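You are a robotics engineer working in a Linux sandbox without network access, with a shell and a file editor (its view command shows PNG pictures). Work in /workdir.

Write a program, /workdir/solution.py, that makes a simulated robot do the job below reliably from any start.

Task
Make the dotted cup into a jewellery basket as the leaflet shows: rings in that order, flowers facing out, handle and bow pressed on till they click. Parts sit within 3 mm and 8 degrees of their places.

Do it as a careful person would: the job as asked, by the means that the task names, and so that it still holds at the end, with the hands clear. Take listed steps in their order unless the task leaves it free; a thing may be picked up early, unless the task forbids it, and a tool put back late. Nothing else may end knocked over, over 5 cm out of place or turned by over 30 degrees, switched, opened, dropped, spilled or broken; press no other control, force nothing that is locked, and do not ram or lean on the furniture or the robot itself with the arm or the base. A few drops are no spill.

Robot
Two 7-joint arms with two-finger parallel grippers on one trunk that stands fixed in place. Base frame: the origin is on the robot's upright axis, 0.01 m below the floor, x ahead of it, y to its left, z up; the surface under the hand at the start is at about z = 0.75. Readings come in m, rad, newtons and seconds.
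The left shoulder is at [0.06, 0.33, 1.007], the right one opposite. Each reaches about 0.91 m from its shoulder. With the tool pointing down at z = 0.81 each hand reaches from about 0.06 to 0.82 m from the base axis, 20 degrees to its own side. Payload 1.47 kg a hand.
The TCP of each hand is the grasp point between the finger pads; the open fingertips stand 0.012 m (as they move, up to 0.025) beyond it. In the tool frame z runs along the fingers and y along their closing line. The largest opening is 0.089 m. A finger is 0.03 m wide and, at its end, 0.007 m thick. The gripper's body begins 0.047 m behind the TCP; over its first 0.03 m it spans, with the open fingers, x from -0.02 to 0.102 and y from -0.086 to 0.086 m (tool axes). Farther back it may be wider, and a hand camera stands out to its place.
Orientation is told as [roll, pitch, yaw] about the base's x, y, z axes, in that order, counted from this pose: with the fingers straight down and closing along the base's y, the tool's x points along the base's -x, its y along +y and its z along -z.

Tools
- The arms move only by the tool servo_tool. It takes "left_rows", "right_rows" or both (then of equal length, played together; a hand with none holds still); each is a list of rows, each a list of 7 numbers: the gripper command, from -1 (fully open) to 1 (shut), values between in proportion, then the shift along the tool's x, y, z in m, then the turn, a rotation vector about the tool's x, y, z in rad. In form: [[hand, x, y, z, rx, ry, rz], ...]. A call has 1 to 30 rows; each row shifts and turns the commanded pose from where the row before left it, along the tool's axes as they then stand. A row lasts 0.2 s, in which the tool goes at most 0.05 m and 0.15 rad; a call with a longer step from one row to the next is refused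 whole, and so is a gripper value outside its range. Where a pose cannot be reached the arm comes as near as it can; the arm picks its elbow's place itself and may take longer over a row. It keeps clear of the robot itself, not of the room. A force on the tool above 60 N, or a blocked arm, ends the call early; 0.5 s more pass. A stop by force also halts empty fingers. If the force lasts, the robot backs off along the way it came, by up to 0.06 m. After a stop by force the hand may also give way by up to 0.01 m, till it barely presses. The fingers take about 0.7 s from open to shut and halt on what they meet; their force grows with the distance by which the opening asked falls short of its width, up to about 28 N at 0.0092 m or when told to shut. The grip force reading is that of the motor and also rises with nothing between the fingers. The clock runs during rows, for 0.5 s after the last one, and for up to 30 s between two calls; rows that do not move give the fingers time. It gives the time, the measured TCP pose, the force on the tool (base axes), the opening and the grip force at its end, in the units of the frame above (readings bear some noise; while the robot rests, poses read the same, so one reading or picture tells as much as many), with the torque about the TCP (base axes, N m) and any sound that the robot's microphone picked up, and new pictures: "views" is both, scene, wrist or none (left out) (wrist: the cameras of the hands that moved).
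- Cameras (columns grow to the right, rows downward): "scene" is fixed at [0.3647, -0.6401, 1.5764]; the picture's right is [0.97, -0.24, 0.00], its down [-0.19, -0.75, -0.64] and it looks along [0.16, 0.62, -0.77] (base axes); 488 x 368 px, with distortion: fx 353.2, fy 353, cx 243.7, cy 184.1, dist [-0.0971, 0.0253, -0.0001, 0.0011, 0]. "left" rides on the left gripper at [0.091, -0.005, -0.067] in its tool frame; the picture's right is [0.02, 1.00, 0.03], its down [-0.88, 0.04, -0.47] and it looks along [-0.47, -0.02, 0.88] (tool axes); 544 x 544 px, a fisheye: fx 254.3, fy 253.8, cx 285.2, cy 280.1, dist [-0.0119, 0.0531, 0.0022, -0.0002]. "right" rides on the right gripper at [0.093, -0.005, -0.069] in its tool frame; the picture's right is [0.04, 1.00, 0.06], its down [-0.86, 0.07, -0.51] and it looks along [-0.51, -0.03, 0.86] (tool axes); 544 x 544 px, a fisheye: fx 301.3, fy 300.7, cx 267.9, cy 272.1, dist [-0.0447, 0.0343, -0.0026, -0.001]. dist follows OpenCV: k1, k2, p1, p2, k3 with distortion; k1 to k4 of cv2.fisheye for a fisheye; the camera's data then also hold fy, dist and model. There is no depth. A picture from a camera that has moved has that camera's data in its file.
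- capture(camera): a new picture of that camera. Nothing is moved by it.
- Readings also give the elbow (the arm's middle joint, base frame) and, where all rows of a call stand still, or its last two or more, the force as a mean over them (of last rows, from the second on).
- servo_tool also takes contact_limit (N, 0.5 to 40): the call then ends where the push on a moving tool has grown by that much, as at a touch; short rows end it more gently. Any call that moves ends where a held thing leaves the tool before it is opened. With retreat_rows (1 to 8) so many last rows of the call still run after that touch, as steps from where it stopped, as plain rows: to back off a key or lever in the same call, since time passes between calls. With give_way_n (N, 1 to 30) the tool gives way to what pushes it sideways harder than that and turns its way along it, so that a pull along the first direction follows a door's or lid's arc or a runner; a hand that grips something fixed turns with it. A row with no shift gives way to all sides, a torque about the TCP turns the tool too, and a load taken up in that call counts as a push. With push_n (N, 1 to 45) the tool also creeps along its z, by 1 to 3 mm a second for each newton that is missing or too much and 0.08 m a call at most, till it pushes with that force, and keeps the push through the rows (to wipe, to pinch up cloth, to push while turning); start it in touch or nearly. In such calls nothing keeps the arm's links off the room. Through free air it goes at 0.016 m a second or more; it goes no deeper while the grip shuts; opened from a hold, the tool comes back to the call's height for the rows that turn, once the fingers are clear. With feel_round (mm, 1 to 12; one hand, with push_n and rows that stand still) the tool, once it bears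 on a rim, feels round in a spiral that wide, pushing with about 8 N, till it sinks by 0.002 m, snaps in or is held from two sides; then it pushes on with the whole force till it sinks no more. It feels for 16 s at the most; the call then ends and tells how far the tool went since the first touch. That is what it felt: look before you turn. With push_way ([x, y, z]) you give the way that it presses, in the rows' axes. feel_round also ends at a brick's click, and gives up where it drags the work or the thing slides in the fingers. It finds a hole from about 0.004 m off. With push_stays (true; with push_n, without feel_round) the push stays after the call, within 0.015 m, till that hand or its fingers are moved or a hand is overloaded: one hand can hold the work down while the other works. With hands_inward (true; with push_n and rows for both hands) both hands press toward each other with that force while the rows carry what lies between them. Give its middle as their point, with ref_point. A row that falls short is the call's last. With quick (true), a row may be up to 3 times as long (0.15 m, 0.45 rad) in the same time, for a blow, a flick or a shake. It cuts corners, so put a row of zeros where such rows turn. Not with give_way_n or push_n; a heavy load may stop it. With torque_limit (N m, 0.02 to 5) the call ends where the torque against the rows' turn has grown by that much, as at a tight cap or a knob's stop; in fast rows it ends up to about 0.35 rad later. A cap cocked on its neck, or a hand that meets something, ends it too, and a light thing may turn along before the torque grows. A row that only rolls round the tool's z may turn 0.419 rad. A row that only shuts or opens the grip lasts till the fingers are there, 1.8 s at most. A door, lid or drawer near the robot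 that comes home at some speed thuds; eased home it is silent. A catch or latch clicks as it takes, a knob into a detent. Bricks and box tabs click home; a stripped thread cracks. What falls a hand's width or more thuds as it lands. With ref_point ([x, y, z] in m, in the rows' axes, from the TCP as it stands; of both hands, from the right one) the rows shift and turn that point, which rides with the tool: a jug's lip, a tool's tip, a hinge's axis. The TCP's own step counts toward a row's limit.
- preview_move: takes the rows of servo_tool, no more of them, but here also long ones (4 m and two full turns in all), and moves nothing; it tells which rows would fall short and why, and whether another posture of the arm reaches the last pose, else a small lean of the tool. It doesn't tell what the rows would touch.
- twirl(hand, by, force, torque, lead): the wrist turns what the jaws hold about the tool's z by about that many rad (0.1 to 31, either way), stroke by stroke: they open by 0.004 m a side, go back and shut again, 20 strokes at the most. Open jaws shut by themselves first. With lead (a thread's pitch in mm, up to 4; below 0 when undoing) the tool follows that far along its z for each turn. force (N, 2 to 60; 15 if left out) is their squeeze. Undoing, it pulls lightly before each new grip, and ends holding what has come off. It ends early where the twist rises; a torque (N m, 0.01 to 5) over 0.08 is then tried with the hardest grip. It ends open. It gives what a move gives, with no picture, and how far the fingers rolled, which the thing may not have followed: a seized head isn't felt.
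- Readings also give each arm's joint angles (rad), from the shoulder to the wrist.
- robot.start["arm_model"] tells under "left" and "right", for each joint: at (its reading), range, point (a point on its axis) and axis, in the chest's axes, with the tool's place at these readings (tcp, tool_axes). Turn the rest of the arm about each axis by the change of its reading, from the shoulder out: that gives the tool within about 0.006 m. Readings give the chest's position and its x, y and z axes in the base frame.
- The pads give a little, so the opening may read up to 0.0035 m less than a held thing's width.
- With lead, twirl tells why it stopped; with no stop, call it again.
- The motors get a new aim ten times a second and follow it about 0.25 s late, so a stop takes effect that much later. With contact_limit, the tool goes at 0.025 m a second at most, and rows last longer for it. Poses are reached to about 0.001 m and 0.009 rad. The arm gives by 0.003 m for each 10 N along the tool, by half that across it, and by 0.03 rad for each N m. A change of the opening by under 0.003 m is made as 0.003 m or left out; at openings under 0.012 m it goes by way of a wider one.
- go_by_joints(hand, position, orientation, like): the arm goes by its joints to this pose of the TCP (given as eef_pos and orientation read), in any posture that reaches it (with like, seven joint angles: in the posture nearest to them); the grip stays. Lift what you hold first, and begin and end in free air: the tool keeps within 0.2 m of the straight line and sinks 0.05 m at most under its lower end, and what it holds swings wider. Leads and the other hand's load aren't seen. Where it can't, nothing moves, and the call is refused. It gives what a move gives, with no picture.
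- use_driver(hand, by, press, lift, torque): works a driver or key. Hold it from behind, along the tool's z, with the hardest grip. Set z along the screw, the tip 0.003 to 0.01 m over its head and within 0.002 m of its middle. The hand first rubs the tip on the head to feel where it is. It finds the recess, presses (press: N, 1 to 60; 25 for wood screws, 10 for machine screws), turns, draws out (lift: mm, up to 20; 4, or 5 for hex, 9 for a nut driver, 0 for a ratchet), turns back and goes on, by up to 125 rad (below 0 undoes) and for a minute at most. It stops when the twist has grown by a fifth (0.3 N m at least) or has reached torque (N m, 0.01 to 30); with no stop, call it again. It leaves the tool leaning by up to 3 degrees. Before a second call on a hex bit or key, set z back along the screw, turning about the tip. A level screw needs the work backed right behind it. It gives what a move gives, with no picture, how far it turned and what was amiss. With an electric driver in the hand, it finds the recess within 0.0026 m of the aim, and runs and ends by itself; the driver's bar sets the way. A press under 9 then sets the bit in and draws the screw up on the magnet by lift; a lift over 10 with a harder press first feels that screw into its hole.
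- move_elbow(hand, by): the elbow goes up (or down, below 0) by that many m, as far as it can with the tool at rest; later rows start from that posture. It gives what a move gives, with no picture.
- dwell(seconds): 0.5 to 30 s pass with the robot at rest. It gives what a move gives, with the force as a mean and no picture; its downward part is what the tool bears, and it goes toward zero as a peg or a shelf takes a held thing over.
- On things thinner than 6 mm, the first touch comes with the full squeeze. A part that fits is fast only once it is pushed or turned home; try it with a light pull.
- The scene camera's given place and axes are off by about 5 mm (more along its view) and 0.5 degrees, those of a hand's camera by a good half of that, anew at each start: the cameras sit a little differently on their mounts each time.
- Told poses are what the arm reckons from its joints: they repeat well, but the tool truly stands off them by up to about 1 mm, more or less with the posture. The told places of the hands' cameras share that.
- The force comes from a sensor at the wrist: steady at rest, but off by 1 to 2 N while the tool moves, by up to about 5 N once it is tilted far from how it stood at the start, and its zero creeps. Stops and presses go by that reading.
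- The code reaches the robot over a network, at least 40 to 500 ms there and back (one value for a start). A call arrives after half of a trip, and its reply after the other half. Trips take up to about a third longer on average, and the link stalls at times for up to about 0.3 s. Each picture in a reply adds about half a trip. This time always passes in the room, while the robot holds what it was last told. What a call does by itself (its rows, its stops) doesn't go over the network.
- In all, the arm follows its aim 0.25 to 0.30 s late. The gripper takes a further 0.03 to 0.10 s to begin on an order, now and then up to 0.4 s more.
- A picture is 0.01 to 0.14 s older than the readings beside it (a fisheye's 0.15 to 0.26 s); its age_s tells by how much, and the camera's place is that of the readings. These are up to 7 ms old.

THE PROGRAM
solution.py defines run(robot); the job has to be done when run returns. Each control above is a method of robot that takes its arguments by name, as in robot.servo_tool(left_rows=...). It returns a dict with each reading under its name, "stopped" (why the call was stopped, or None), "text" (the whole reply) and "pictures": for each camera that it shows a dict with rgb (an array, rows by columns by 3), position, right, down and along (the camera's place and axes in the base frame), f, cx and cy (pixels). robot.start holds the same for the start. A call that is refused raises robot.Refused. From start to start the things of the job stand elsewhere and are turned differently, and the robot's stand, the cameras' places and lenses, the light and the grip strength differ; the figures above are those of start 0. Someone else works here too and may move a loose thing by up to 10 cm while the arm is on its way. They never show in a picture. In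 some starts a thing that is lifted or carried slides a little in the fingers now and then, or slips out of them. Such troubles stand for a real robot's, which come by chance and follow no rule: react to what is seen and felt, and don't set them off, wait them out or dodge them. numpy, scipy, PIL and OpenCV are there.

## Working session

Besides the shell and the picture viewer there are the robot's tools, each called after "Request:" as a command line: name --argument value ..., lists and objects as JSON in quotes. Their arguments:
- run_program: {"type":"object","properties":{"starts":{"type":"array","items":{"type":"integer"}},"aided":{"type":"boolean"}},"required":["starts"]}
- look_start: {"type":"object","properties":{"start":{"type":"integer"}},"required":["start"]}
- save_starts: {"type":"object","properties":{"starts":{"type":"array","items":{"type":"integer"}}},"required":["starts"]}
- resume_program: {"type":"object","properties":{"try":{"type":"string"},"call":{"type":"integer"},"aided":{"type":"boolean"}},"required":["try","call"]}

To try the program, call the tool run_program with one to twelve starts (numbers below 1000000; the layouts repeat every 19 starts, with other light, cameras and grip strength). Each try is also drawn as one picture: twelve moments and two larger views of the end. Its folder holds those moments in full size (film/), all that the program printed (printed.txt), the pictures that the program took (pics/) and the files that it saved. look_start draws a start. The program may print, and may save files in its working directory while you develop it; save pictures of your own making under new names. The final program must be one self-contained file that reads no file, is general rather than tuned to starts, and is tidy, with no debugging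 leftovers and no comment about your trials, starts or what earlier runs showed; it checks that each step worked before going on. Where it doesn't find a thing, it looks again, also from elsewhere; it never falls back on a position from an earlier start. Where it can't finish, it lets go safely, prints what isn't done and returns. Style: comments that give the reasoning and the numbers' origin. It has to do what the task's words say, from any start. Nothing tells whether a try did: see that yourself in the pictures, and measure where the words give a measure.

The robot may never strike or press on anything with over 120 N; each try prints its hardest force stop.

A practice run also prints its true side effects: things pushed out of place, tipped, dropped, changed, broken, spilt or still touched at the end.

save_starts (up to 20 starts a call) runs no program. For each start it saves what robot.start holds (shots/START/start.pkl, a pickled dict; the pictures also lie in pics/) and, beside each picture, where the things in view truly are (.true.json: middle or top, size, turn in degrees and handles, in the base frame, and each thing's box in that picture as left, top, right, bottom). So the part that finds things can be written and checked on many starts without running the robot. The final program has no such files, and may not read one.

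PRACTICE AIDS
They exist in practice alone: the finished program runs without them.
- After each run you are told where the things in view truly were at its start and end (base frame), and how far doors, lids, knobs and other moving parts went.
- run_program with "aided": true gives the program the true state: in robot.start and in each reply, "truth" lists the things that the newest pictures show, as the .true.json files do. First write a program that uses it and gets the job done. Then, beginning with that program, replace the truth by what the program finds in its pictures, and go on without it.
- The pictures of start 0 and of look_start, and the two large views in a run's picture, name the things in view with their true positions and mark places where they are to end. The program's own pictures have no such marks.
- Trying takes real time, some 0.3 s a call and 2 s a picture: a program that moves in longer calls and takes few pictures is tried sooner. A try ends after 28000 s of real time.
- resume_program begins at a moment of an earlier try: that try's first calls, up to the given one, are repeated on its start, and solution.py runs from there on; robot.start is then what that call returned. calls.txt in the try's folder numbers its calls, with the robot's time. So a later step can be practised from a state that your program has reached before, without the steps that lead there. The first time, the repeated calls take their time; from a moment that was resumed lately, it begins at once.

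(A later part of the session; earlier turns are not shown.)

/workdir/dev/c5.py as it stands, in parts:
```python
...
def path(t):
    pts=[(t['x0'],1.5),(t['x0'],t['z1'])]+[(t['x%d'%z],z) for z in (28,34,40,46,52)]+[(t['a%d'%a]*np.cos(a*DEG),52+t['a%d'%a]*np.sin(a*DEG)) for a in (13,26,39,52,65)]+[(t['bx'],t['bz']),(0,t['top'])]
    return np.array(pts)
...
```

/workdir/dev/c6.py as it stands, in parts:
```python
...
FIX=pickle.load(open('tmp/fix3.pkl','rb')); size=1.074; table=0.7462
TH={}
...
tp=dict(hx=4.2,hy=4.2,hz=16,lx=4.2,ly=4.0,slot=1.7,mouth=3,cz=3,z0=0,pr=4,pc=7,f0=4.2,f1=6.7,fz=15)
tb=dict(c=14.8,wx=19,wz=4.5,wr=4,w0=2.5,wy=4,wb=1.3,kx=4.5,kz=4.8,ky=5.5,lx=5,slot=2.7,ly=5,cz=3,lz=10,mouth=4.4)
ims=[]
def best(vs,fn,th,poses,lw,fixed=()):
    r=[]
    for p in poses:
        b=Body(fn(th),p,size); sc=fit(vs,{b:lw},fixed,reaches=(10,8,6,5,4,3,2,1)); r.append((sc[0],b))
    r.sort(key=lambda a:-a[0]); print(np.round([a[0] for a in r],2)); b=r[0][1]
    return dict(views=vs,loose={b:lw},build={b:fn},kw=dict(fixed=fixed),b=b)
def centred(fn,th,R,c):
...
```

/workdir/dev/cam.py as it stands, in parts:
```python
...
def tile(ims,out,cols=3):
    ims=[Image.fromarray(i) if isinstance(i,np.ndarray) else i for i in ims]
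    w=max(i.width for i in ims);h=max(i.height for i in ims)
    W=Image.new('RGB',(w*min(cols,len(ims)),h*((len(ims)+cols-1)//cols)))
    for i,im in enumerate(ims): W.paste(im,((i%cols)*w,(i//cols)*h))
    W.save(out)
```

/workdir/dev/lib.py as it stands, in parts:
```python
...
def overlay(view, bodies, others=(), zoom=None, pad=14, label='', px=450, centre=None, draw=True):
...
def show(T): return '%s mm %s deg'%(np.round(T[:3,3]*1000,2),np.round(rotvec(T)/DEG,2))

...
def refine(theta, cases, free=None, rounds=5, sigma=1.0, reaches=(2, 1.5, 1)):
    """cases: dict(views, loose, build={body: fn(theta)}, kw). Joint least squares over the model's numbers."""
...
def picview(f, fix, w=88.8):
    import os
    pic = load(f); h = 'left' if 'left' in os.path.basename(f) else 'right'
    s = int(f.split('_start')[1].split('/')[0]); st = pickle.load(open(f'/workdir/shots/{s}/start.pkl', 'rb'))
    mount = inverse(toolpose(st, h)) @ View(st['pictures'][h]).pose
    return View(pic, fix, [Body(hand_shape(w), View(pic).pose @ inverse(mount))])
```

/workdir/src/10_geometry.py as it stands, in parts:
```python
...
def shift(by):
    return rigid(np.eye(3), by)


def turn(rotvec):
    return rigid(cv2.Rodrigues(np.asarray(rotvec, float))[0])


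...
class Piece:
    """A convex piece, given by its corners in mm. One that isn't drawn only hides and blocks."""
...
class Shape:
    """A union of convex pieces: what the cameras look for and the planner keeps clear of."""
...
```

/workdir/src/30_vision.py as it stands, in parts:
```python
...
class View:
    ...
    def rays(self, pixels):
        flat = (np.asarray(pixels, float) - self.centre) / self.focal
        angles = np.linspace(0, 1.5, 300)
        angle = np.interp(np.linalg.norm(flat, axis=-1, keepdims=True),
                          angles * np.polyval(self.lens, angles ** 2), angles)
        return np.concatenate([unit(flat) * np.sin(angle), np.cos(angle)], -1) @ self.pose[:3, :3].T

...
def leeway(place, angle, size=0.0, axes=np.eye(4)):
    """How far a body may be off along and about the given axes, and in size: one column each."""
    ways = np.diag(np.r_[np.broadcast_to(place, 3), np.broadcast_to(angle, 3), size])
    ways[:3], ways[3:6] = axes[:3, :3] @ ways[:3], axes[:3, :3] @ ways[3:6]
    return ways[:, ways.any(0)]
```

View /workdir/tmp/a.png

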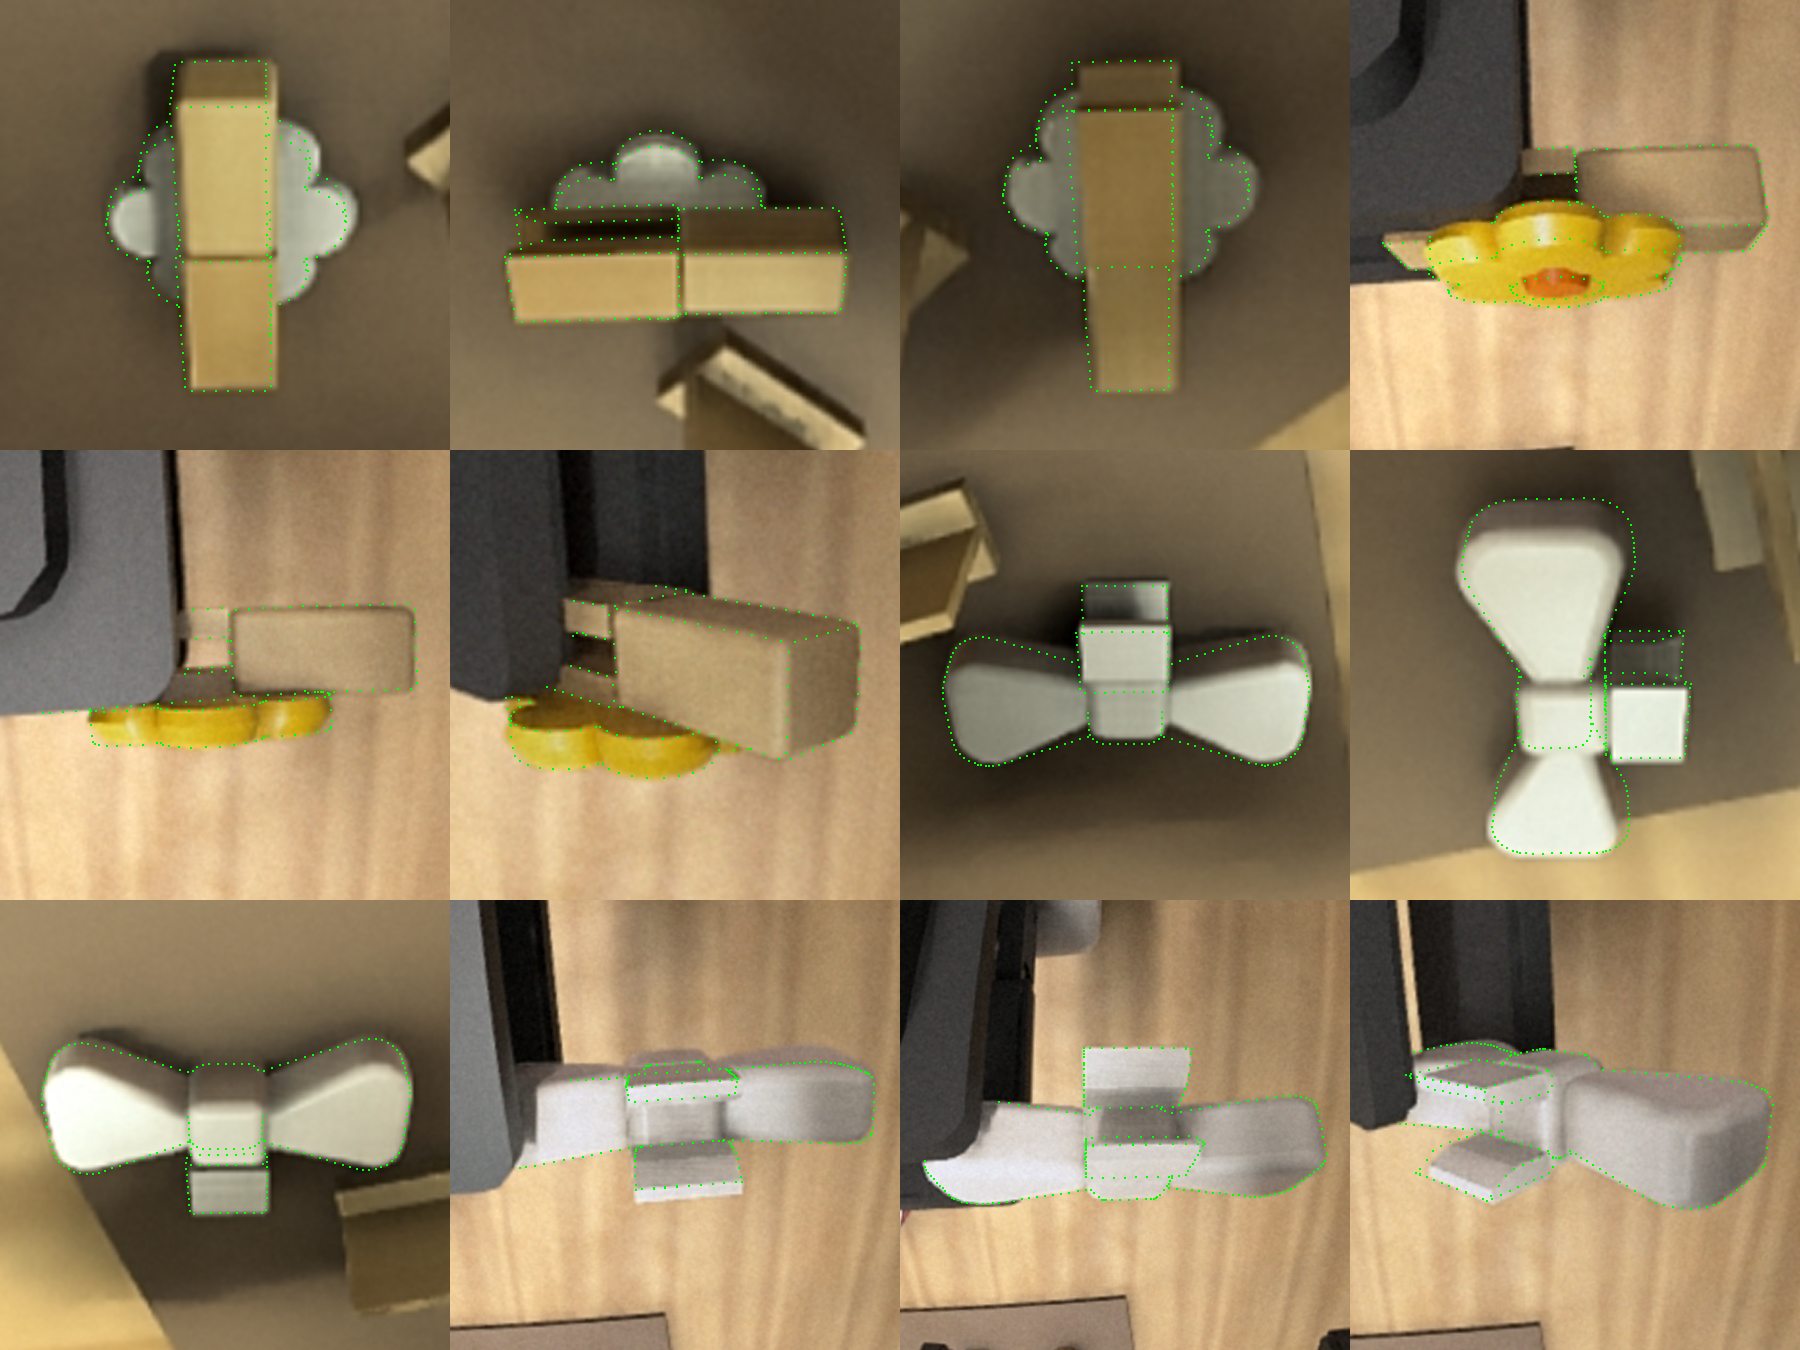

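```bash
cd /workdir && python3 - <<'E'
from PIL import Image
import sys; sys.path.insert(0,'dev')
from cam import tile
Q='runs/006_start17/pics/';P='runs/004_start17/pics/'
L=[(Q+'047_left',(215,180,315,280)),(Q+'042_left',(250,185,350,285)),(Q+'045_left',(245,180,345,280)),(P+'005_right',(290,150,390,250)),(P+'010_right',(235,220,335,320)),(P+'005_right',(235,250,335,350)),(P+'025_right',(125,135,225,235)),(P+'035_right',(285,205,385,305))]
tile([Image.open(f+'.png').crop(b).resize((450,450),Image.BICUBIC) for f,b in L],'tmp/a.png',4)
E
```

```text
(no output)
```

View /workdir/tmp/a.png

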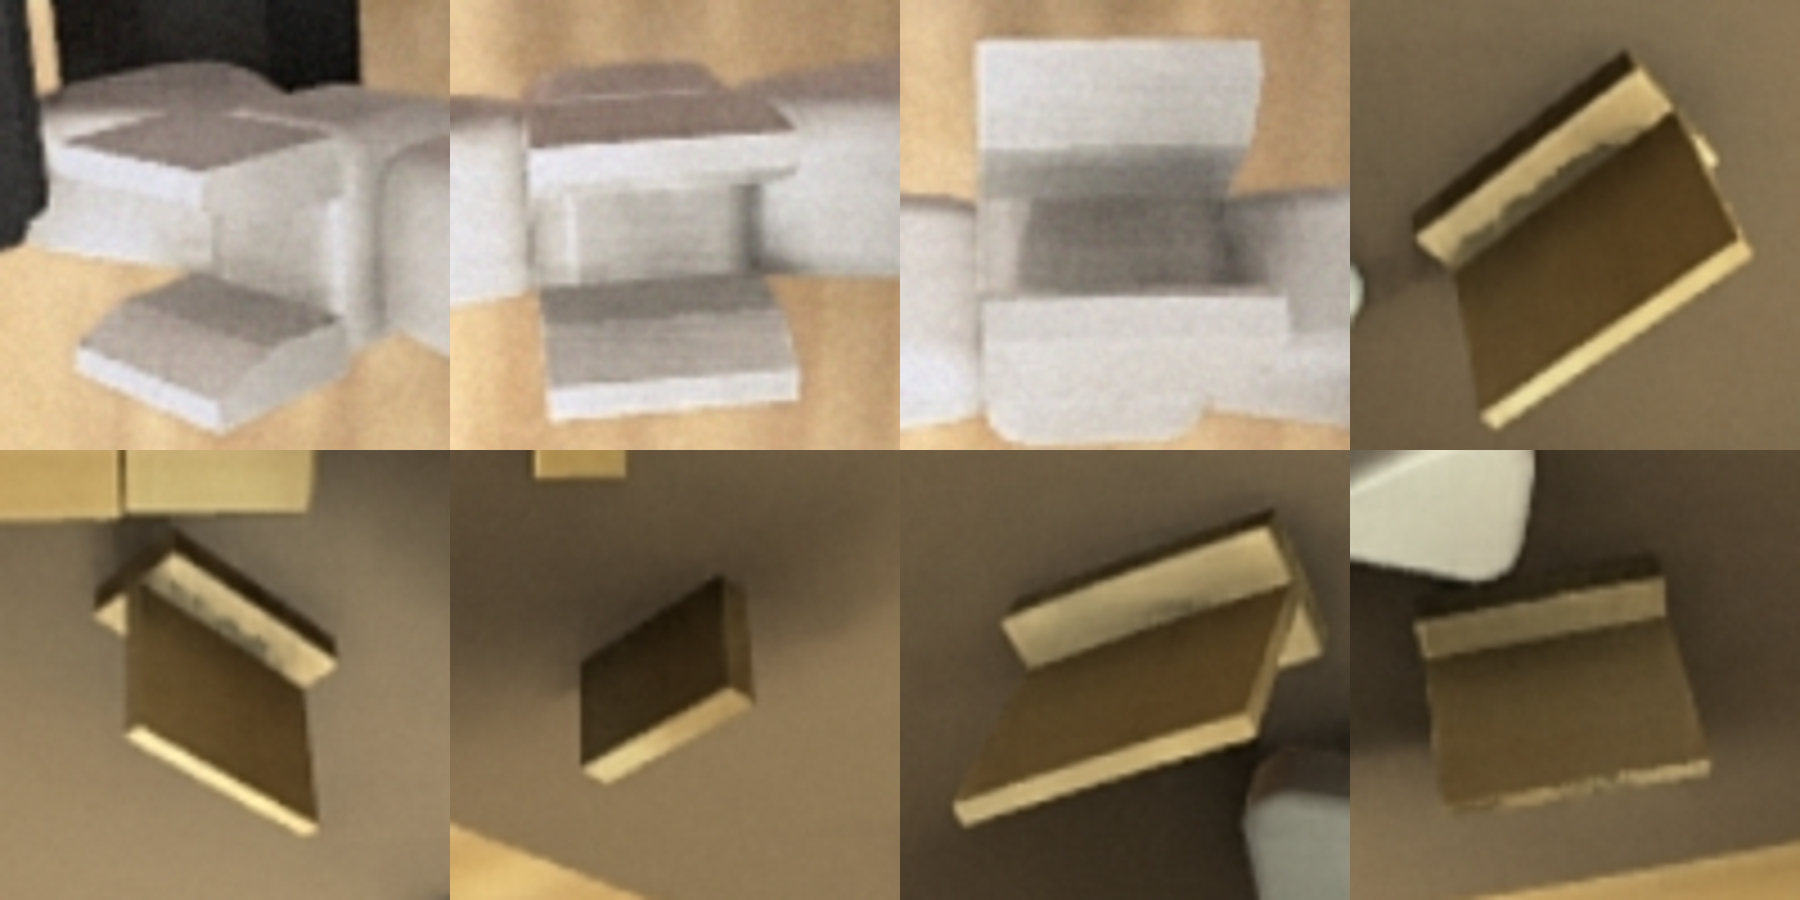

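```bash
cd /workdir && sed -i 's/slot=2.7,ly=5,cz=3,lz=10,mouth=4.4/slot=2.7,ly=5.4,cz=4.5,lz=9.3,mouth=4.1/; s/wb=1.3,kx=4.5,kz=4.8,ky=5.5/wb=1.3,kx=4.5,kz=4.8,ky=5.2/; s/kw=dict(fixed=fixed)/kw=dict(fixed=fixed,slack=0.6*MM)/' dev/c6.py && cat >> dev/c6.py <<'E'
def thin(t): return Shape([Piece(box(t['x'],t['fy'],(0,t['fh'])),'wood'),Piece(box(t['x'],t['y'],(t['fh'],t['h'])),'wood')],gap=2*MM)
def thick(t): return Shape([Piece(box(t['x'],t['y'],(0,t['h'])),'wood')],gap=2*MM)
vs=[picview(P+'%03d_right'%i,FIX[17,'right'][0]) for i in (5,10,15,20)]
ims=ims[6:]
for fn,th,px,z in ((thin,dict(x=12,fy=6,fh=4,y=0.8,h=22),(339,191),0.004),(thick,dict(x=11,y=2,h=16),(281.7,287.8),0)):
    v=vs[0]; r=v.rays(px); p=v.eye+r*(table+0.0054+z-v.eye[2])/r[2]; p[2]=table+0.0054
    c=best(vs,fn,th,[shift(p)@turn(Z*a*DEG) for a in range(0,180,20)],leeway((3*MM,3*MM,0.2*MM),(0,0,10*DEG)))
    refine(th,[c],rounds=6,reaches=(6,4,3),sigma=3); refine(th,[c],sigma=2); print(show(c['b'].pose),TH['trim board'])
    ims+=[overlay(v,[c['b']]) for v in vs[:2]]
tile(ims,'tmp/a.png',4)
E
time python3 dev/c6.py | grep -v '^\[0'
```

```text
share 0.656 rms 0.838 hx=3.79(0.08), hy=3.71(0.05), hz=16.13(0.15), lx=4.08(0.08), ly=3.84(0.07), slot=1.34(0.09), mouth=3.46(0.35), cz=3.08(0.57), z0=0.08(0.21), pr=4.19(0.15), pc=6.97(0.19), f0=3.84(0.08), f1=6.65(0.08), fz=14.25(0.14)
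share 0.713 rms 0.369 hx=3.74(0.03), hy=3.62(0.02), hz=16.26(0.08), lx=4.09(0.03), ly=3.80(0.03), slot=1.41(0.03), mouth=3.65(0.15), cz=2.82(0.39), z0=0.09(0.13), pr=4.22(0.06), pc=6.91(0.08), f0=3.80(0.03), f1=6.58(0.04), fz=14.22(0.08)
[ 0.5067 -0.3147  0.7573] {'name': 'white flower peg', 'centre': [0.507, -0.314, 0.758], 'size': [0.024, 0.012, 0.034], 'yaw': -136.0, 'tilt': 90, 'foot_top_z': [0.752, 0.764], 'box': [22, 285, 33, 301]} 5.047084980224992 [22.285  11.2035 31.9289]
share 0.561 rms 0.853 c=14.36(0.15), wx=18.65(0.20), wz=4.13(0.24), wr=4.24(0.25), w0=2.17(0.24), wy=4.11(0.10), wb=0.99(0.20), kx=4.93(0.20), kz=4.31(0.19), ky=5.09(0.12), lx=5.06(0.06), slot=2.92(0.11), ly=5.57(0.06), cz=4.09(0.44), lz=8.04(0.18), mouth=4.13(0.08)
share 0.588 rms 0.401 c=14.48(0.08), wx=18.37(0.12), wz=3.98(0.11), wr=4.57(0.12), w0=1.91(0.15), wy=4.07(0.05), wb=0.95(0.08), kx=5.07(0.08), kz=3.71(0.09), ky=5.17(0.05), lx=5.06(0.03), slot=2.86(0.05), ly=5.56(0.03), cz=4.28(0.24), lz=7.78(0.08), mouth=4.14(0.03)
[ 0.5465 -0.1866  0.757 ] {'name': 'white bow', 'centre': [0.547, -0.186, 0.758], 'size': [0.049, 0.012, 0.025], 'yaw': 76.0, 'tilt': 90, 'foot_top_z': [0.752, 0.763], 'box': [68, 302, 93, 321]} 4.6362756898302715 [45.8657 11.1234 22.9522]
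share 0.746 rms 0.726 x=11.98(0.11), fy=5.75(0.16), fh=2.99(0.36), y=0.97(0.08), h=21.38(0.32)
share 0.835 rms 0.255 x=11.93(0.05), fy=6.00(0.07), fh=3.55(0.13), y=0.98(0.03), h=21.64(0.14)
[ 521.49 -286.49  751.26] mm [ 0.   0.  90.6] deg {'name': 'trim board', 'centre': [0.608, -0.286, 0.761], 'size': [0.258, 0.279, 0.029], 'yaw': -90.0, 'tilt': 0, 'foot_top_z': [0.746, 0.775], 'box': [-4, 265, 134, 392]}
share 0.874 rms 0.407 x=11.85(0.15), y=2.22(0.07), h=15.63(0.31)
share 0.879 rms 0.253 x=11.84(0.07), y=2.23(0.03), h=15.63(0.13)
[ 554.23 -350.55  751.26] mm [ 0.    0.   90.23] deg {'name': 'trim board', 'centre': [0.608, -0.286, 0.761], 'size': [0.258, 0.279, 0.029], 'yaw': -90.0, 'tilt': 0, 'foot_top_z': [0.746, 0.775], 'box': [-4, 265, 134, 392]}
real	0m9.410s
user	0m9.477s
sys	0m0.152s
```

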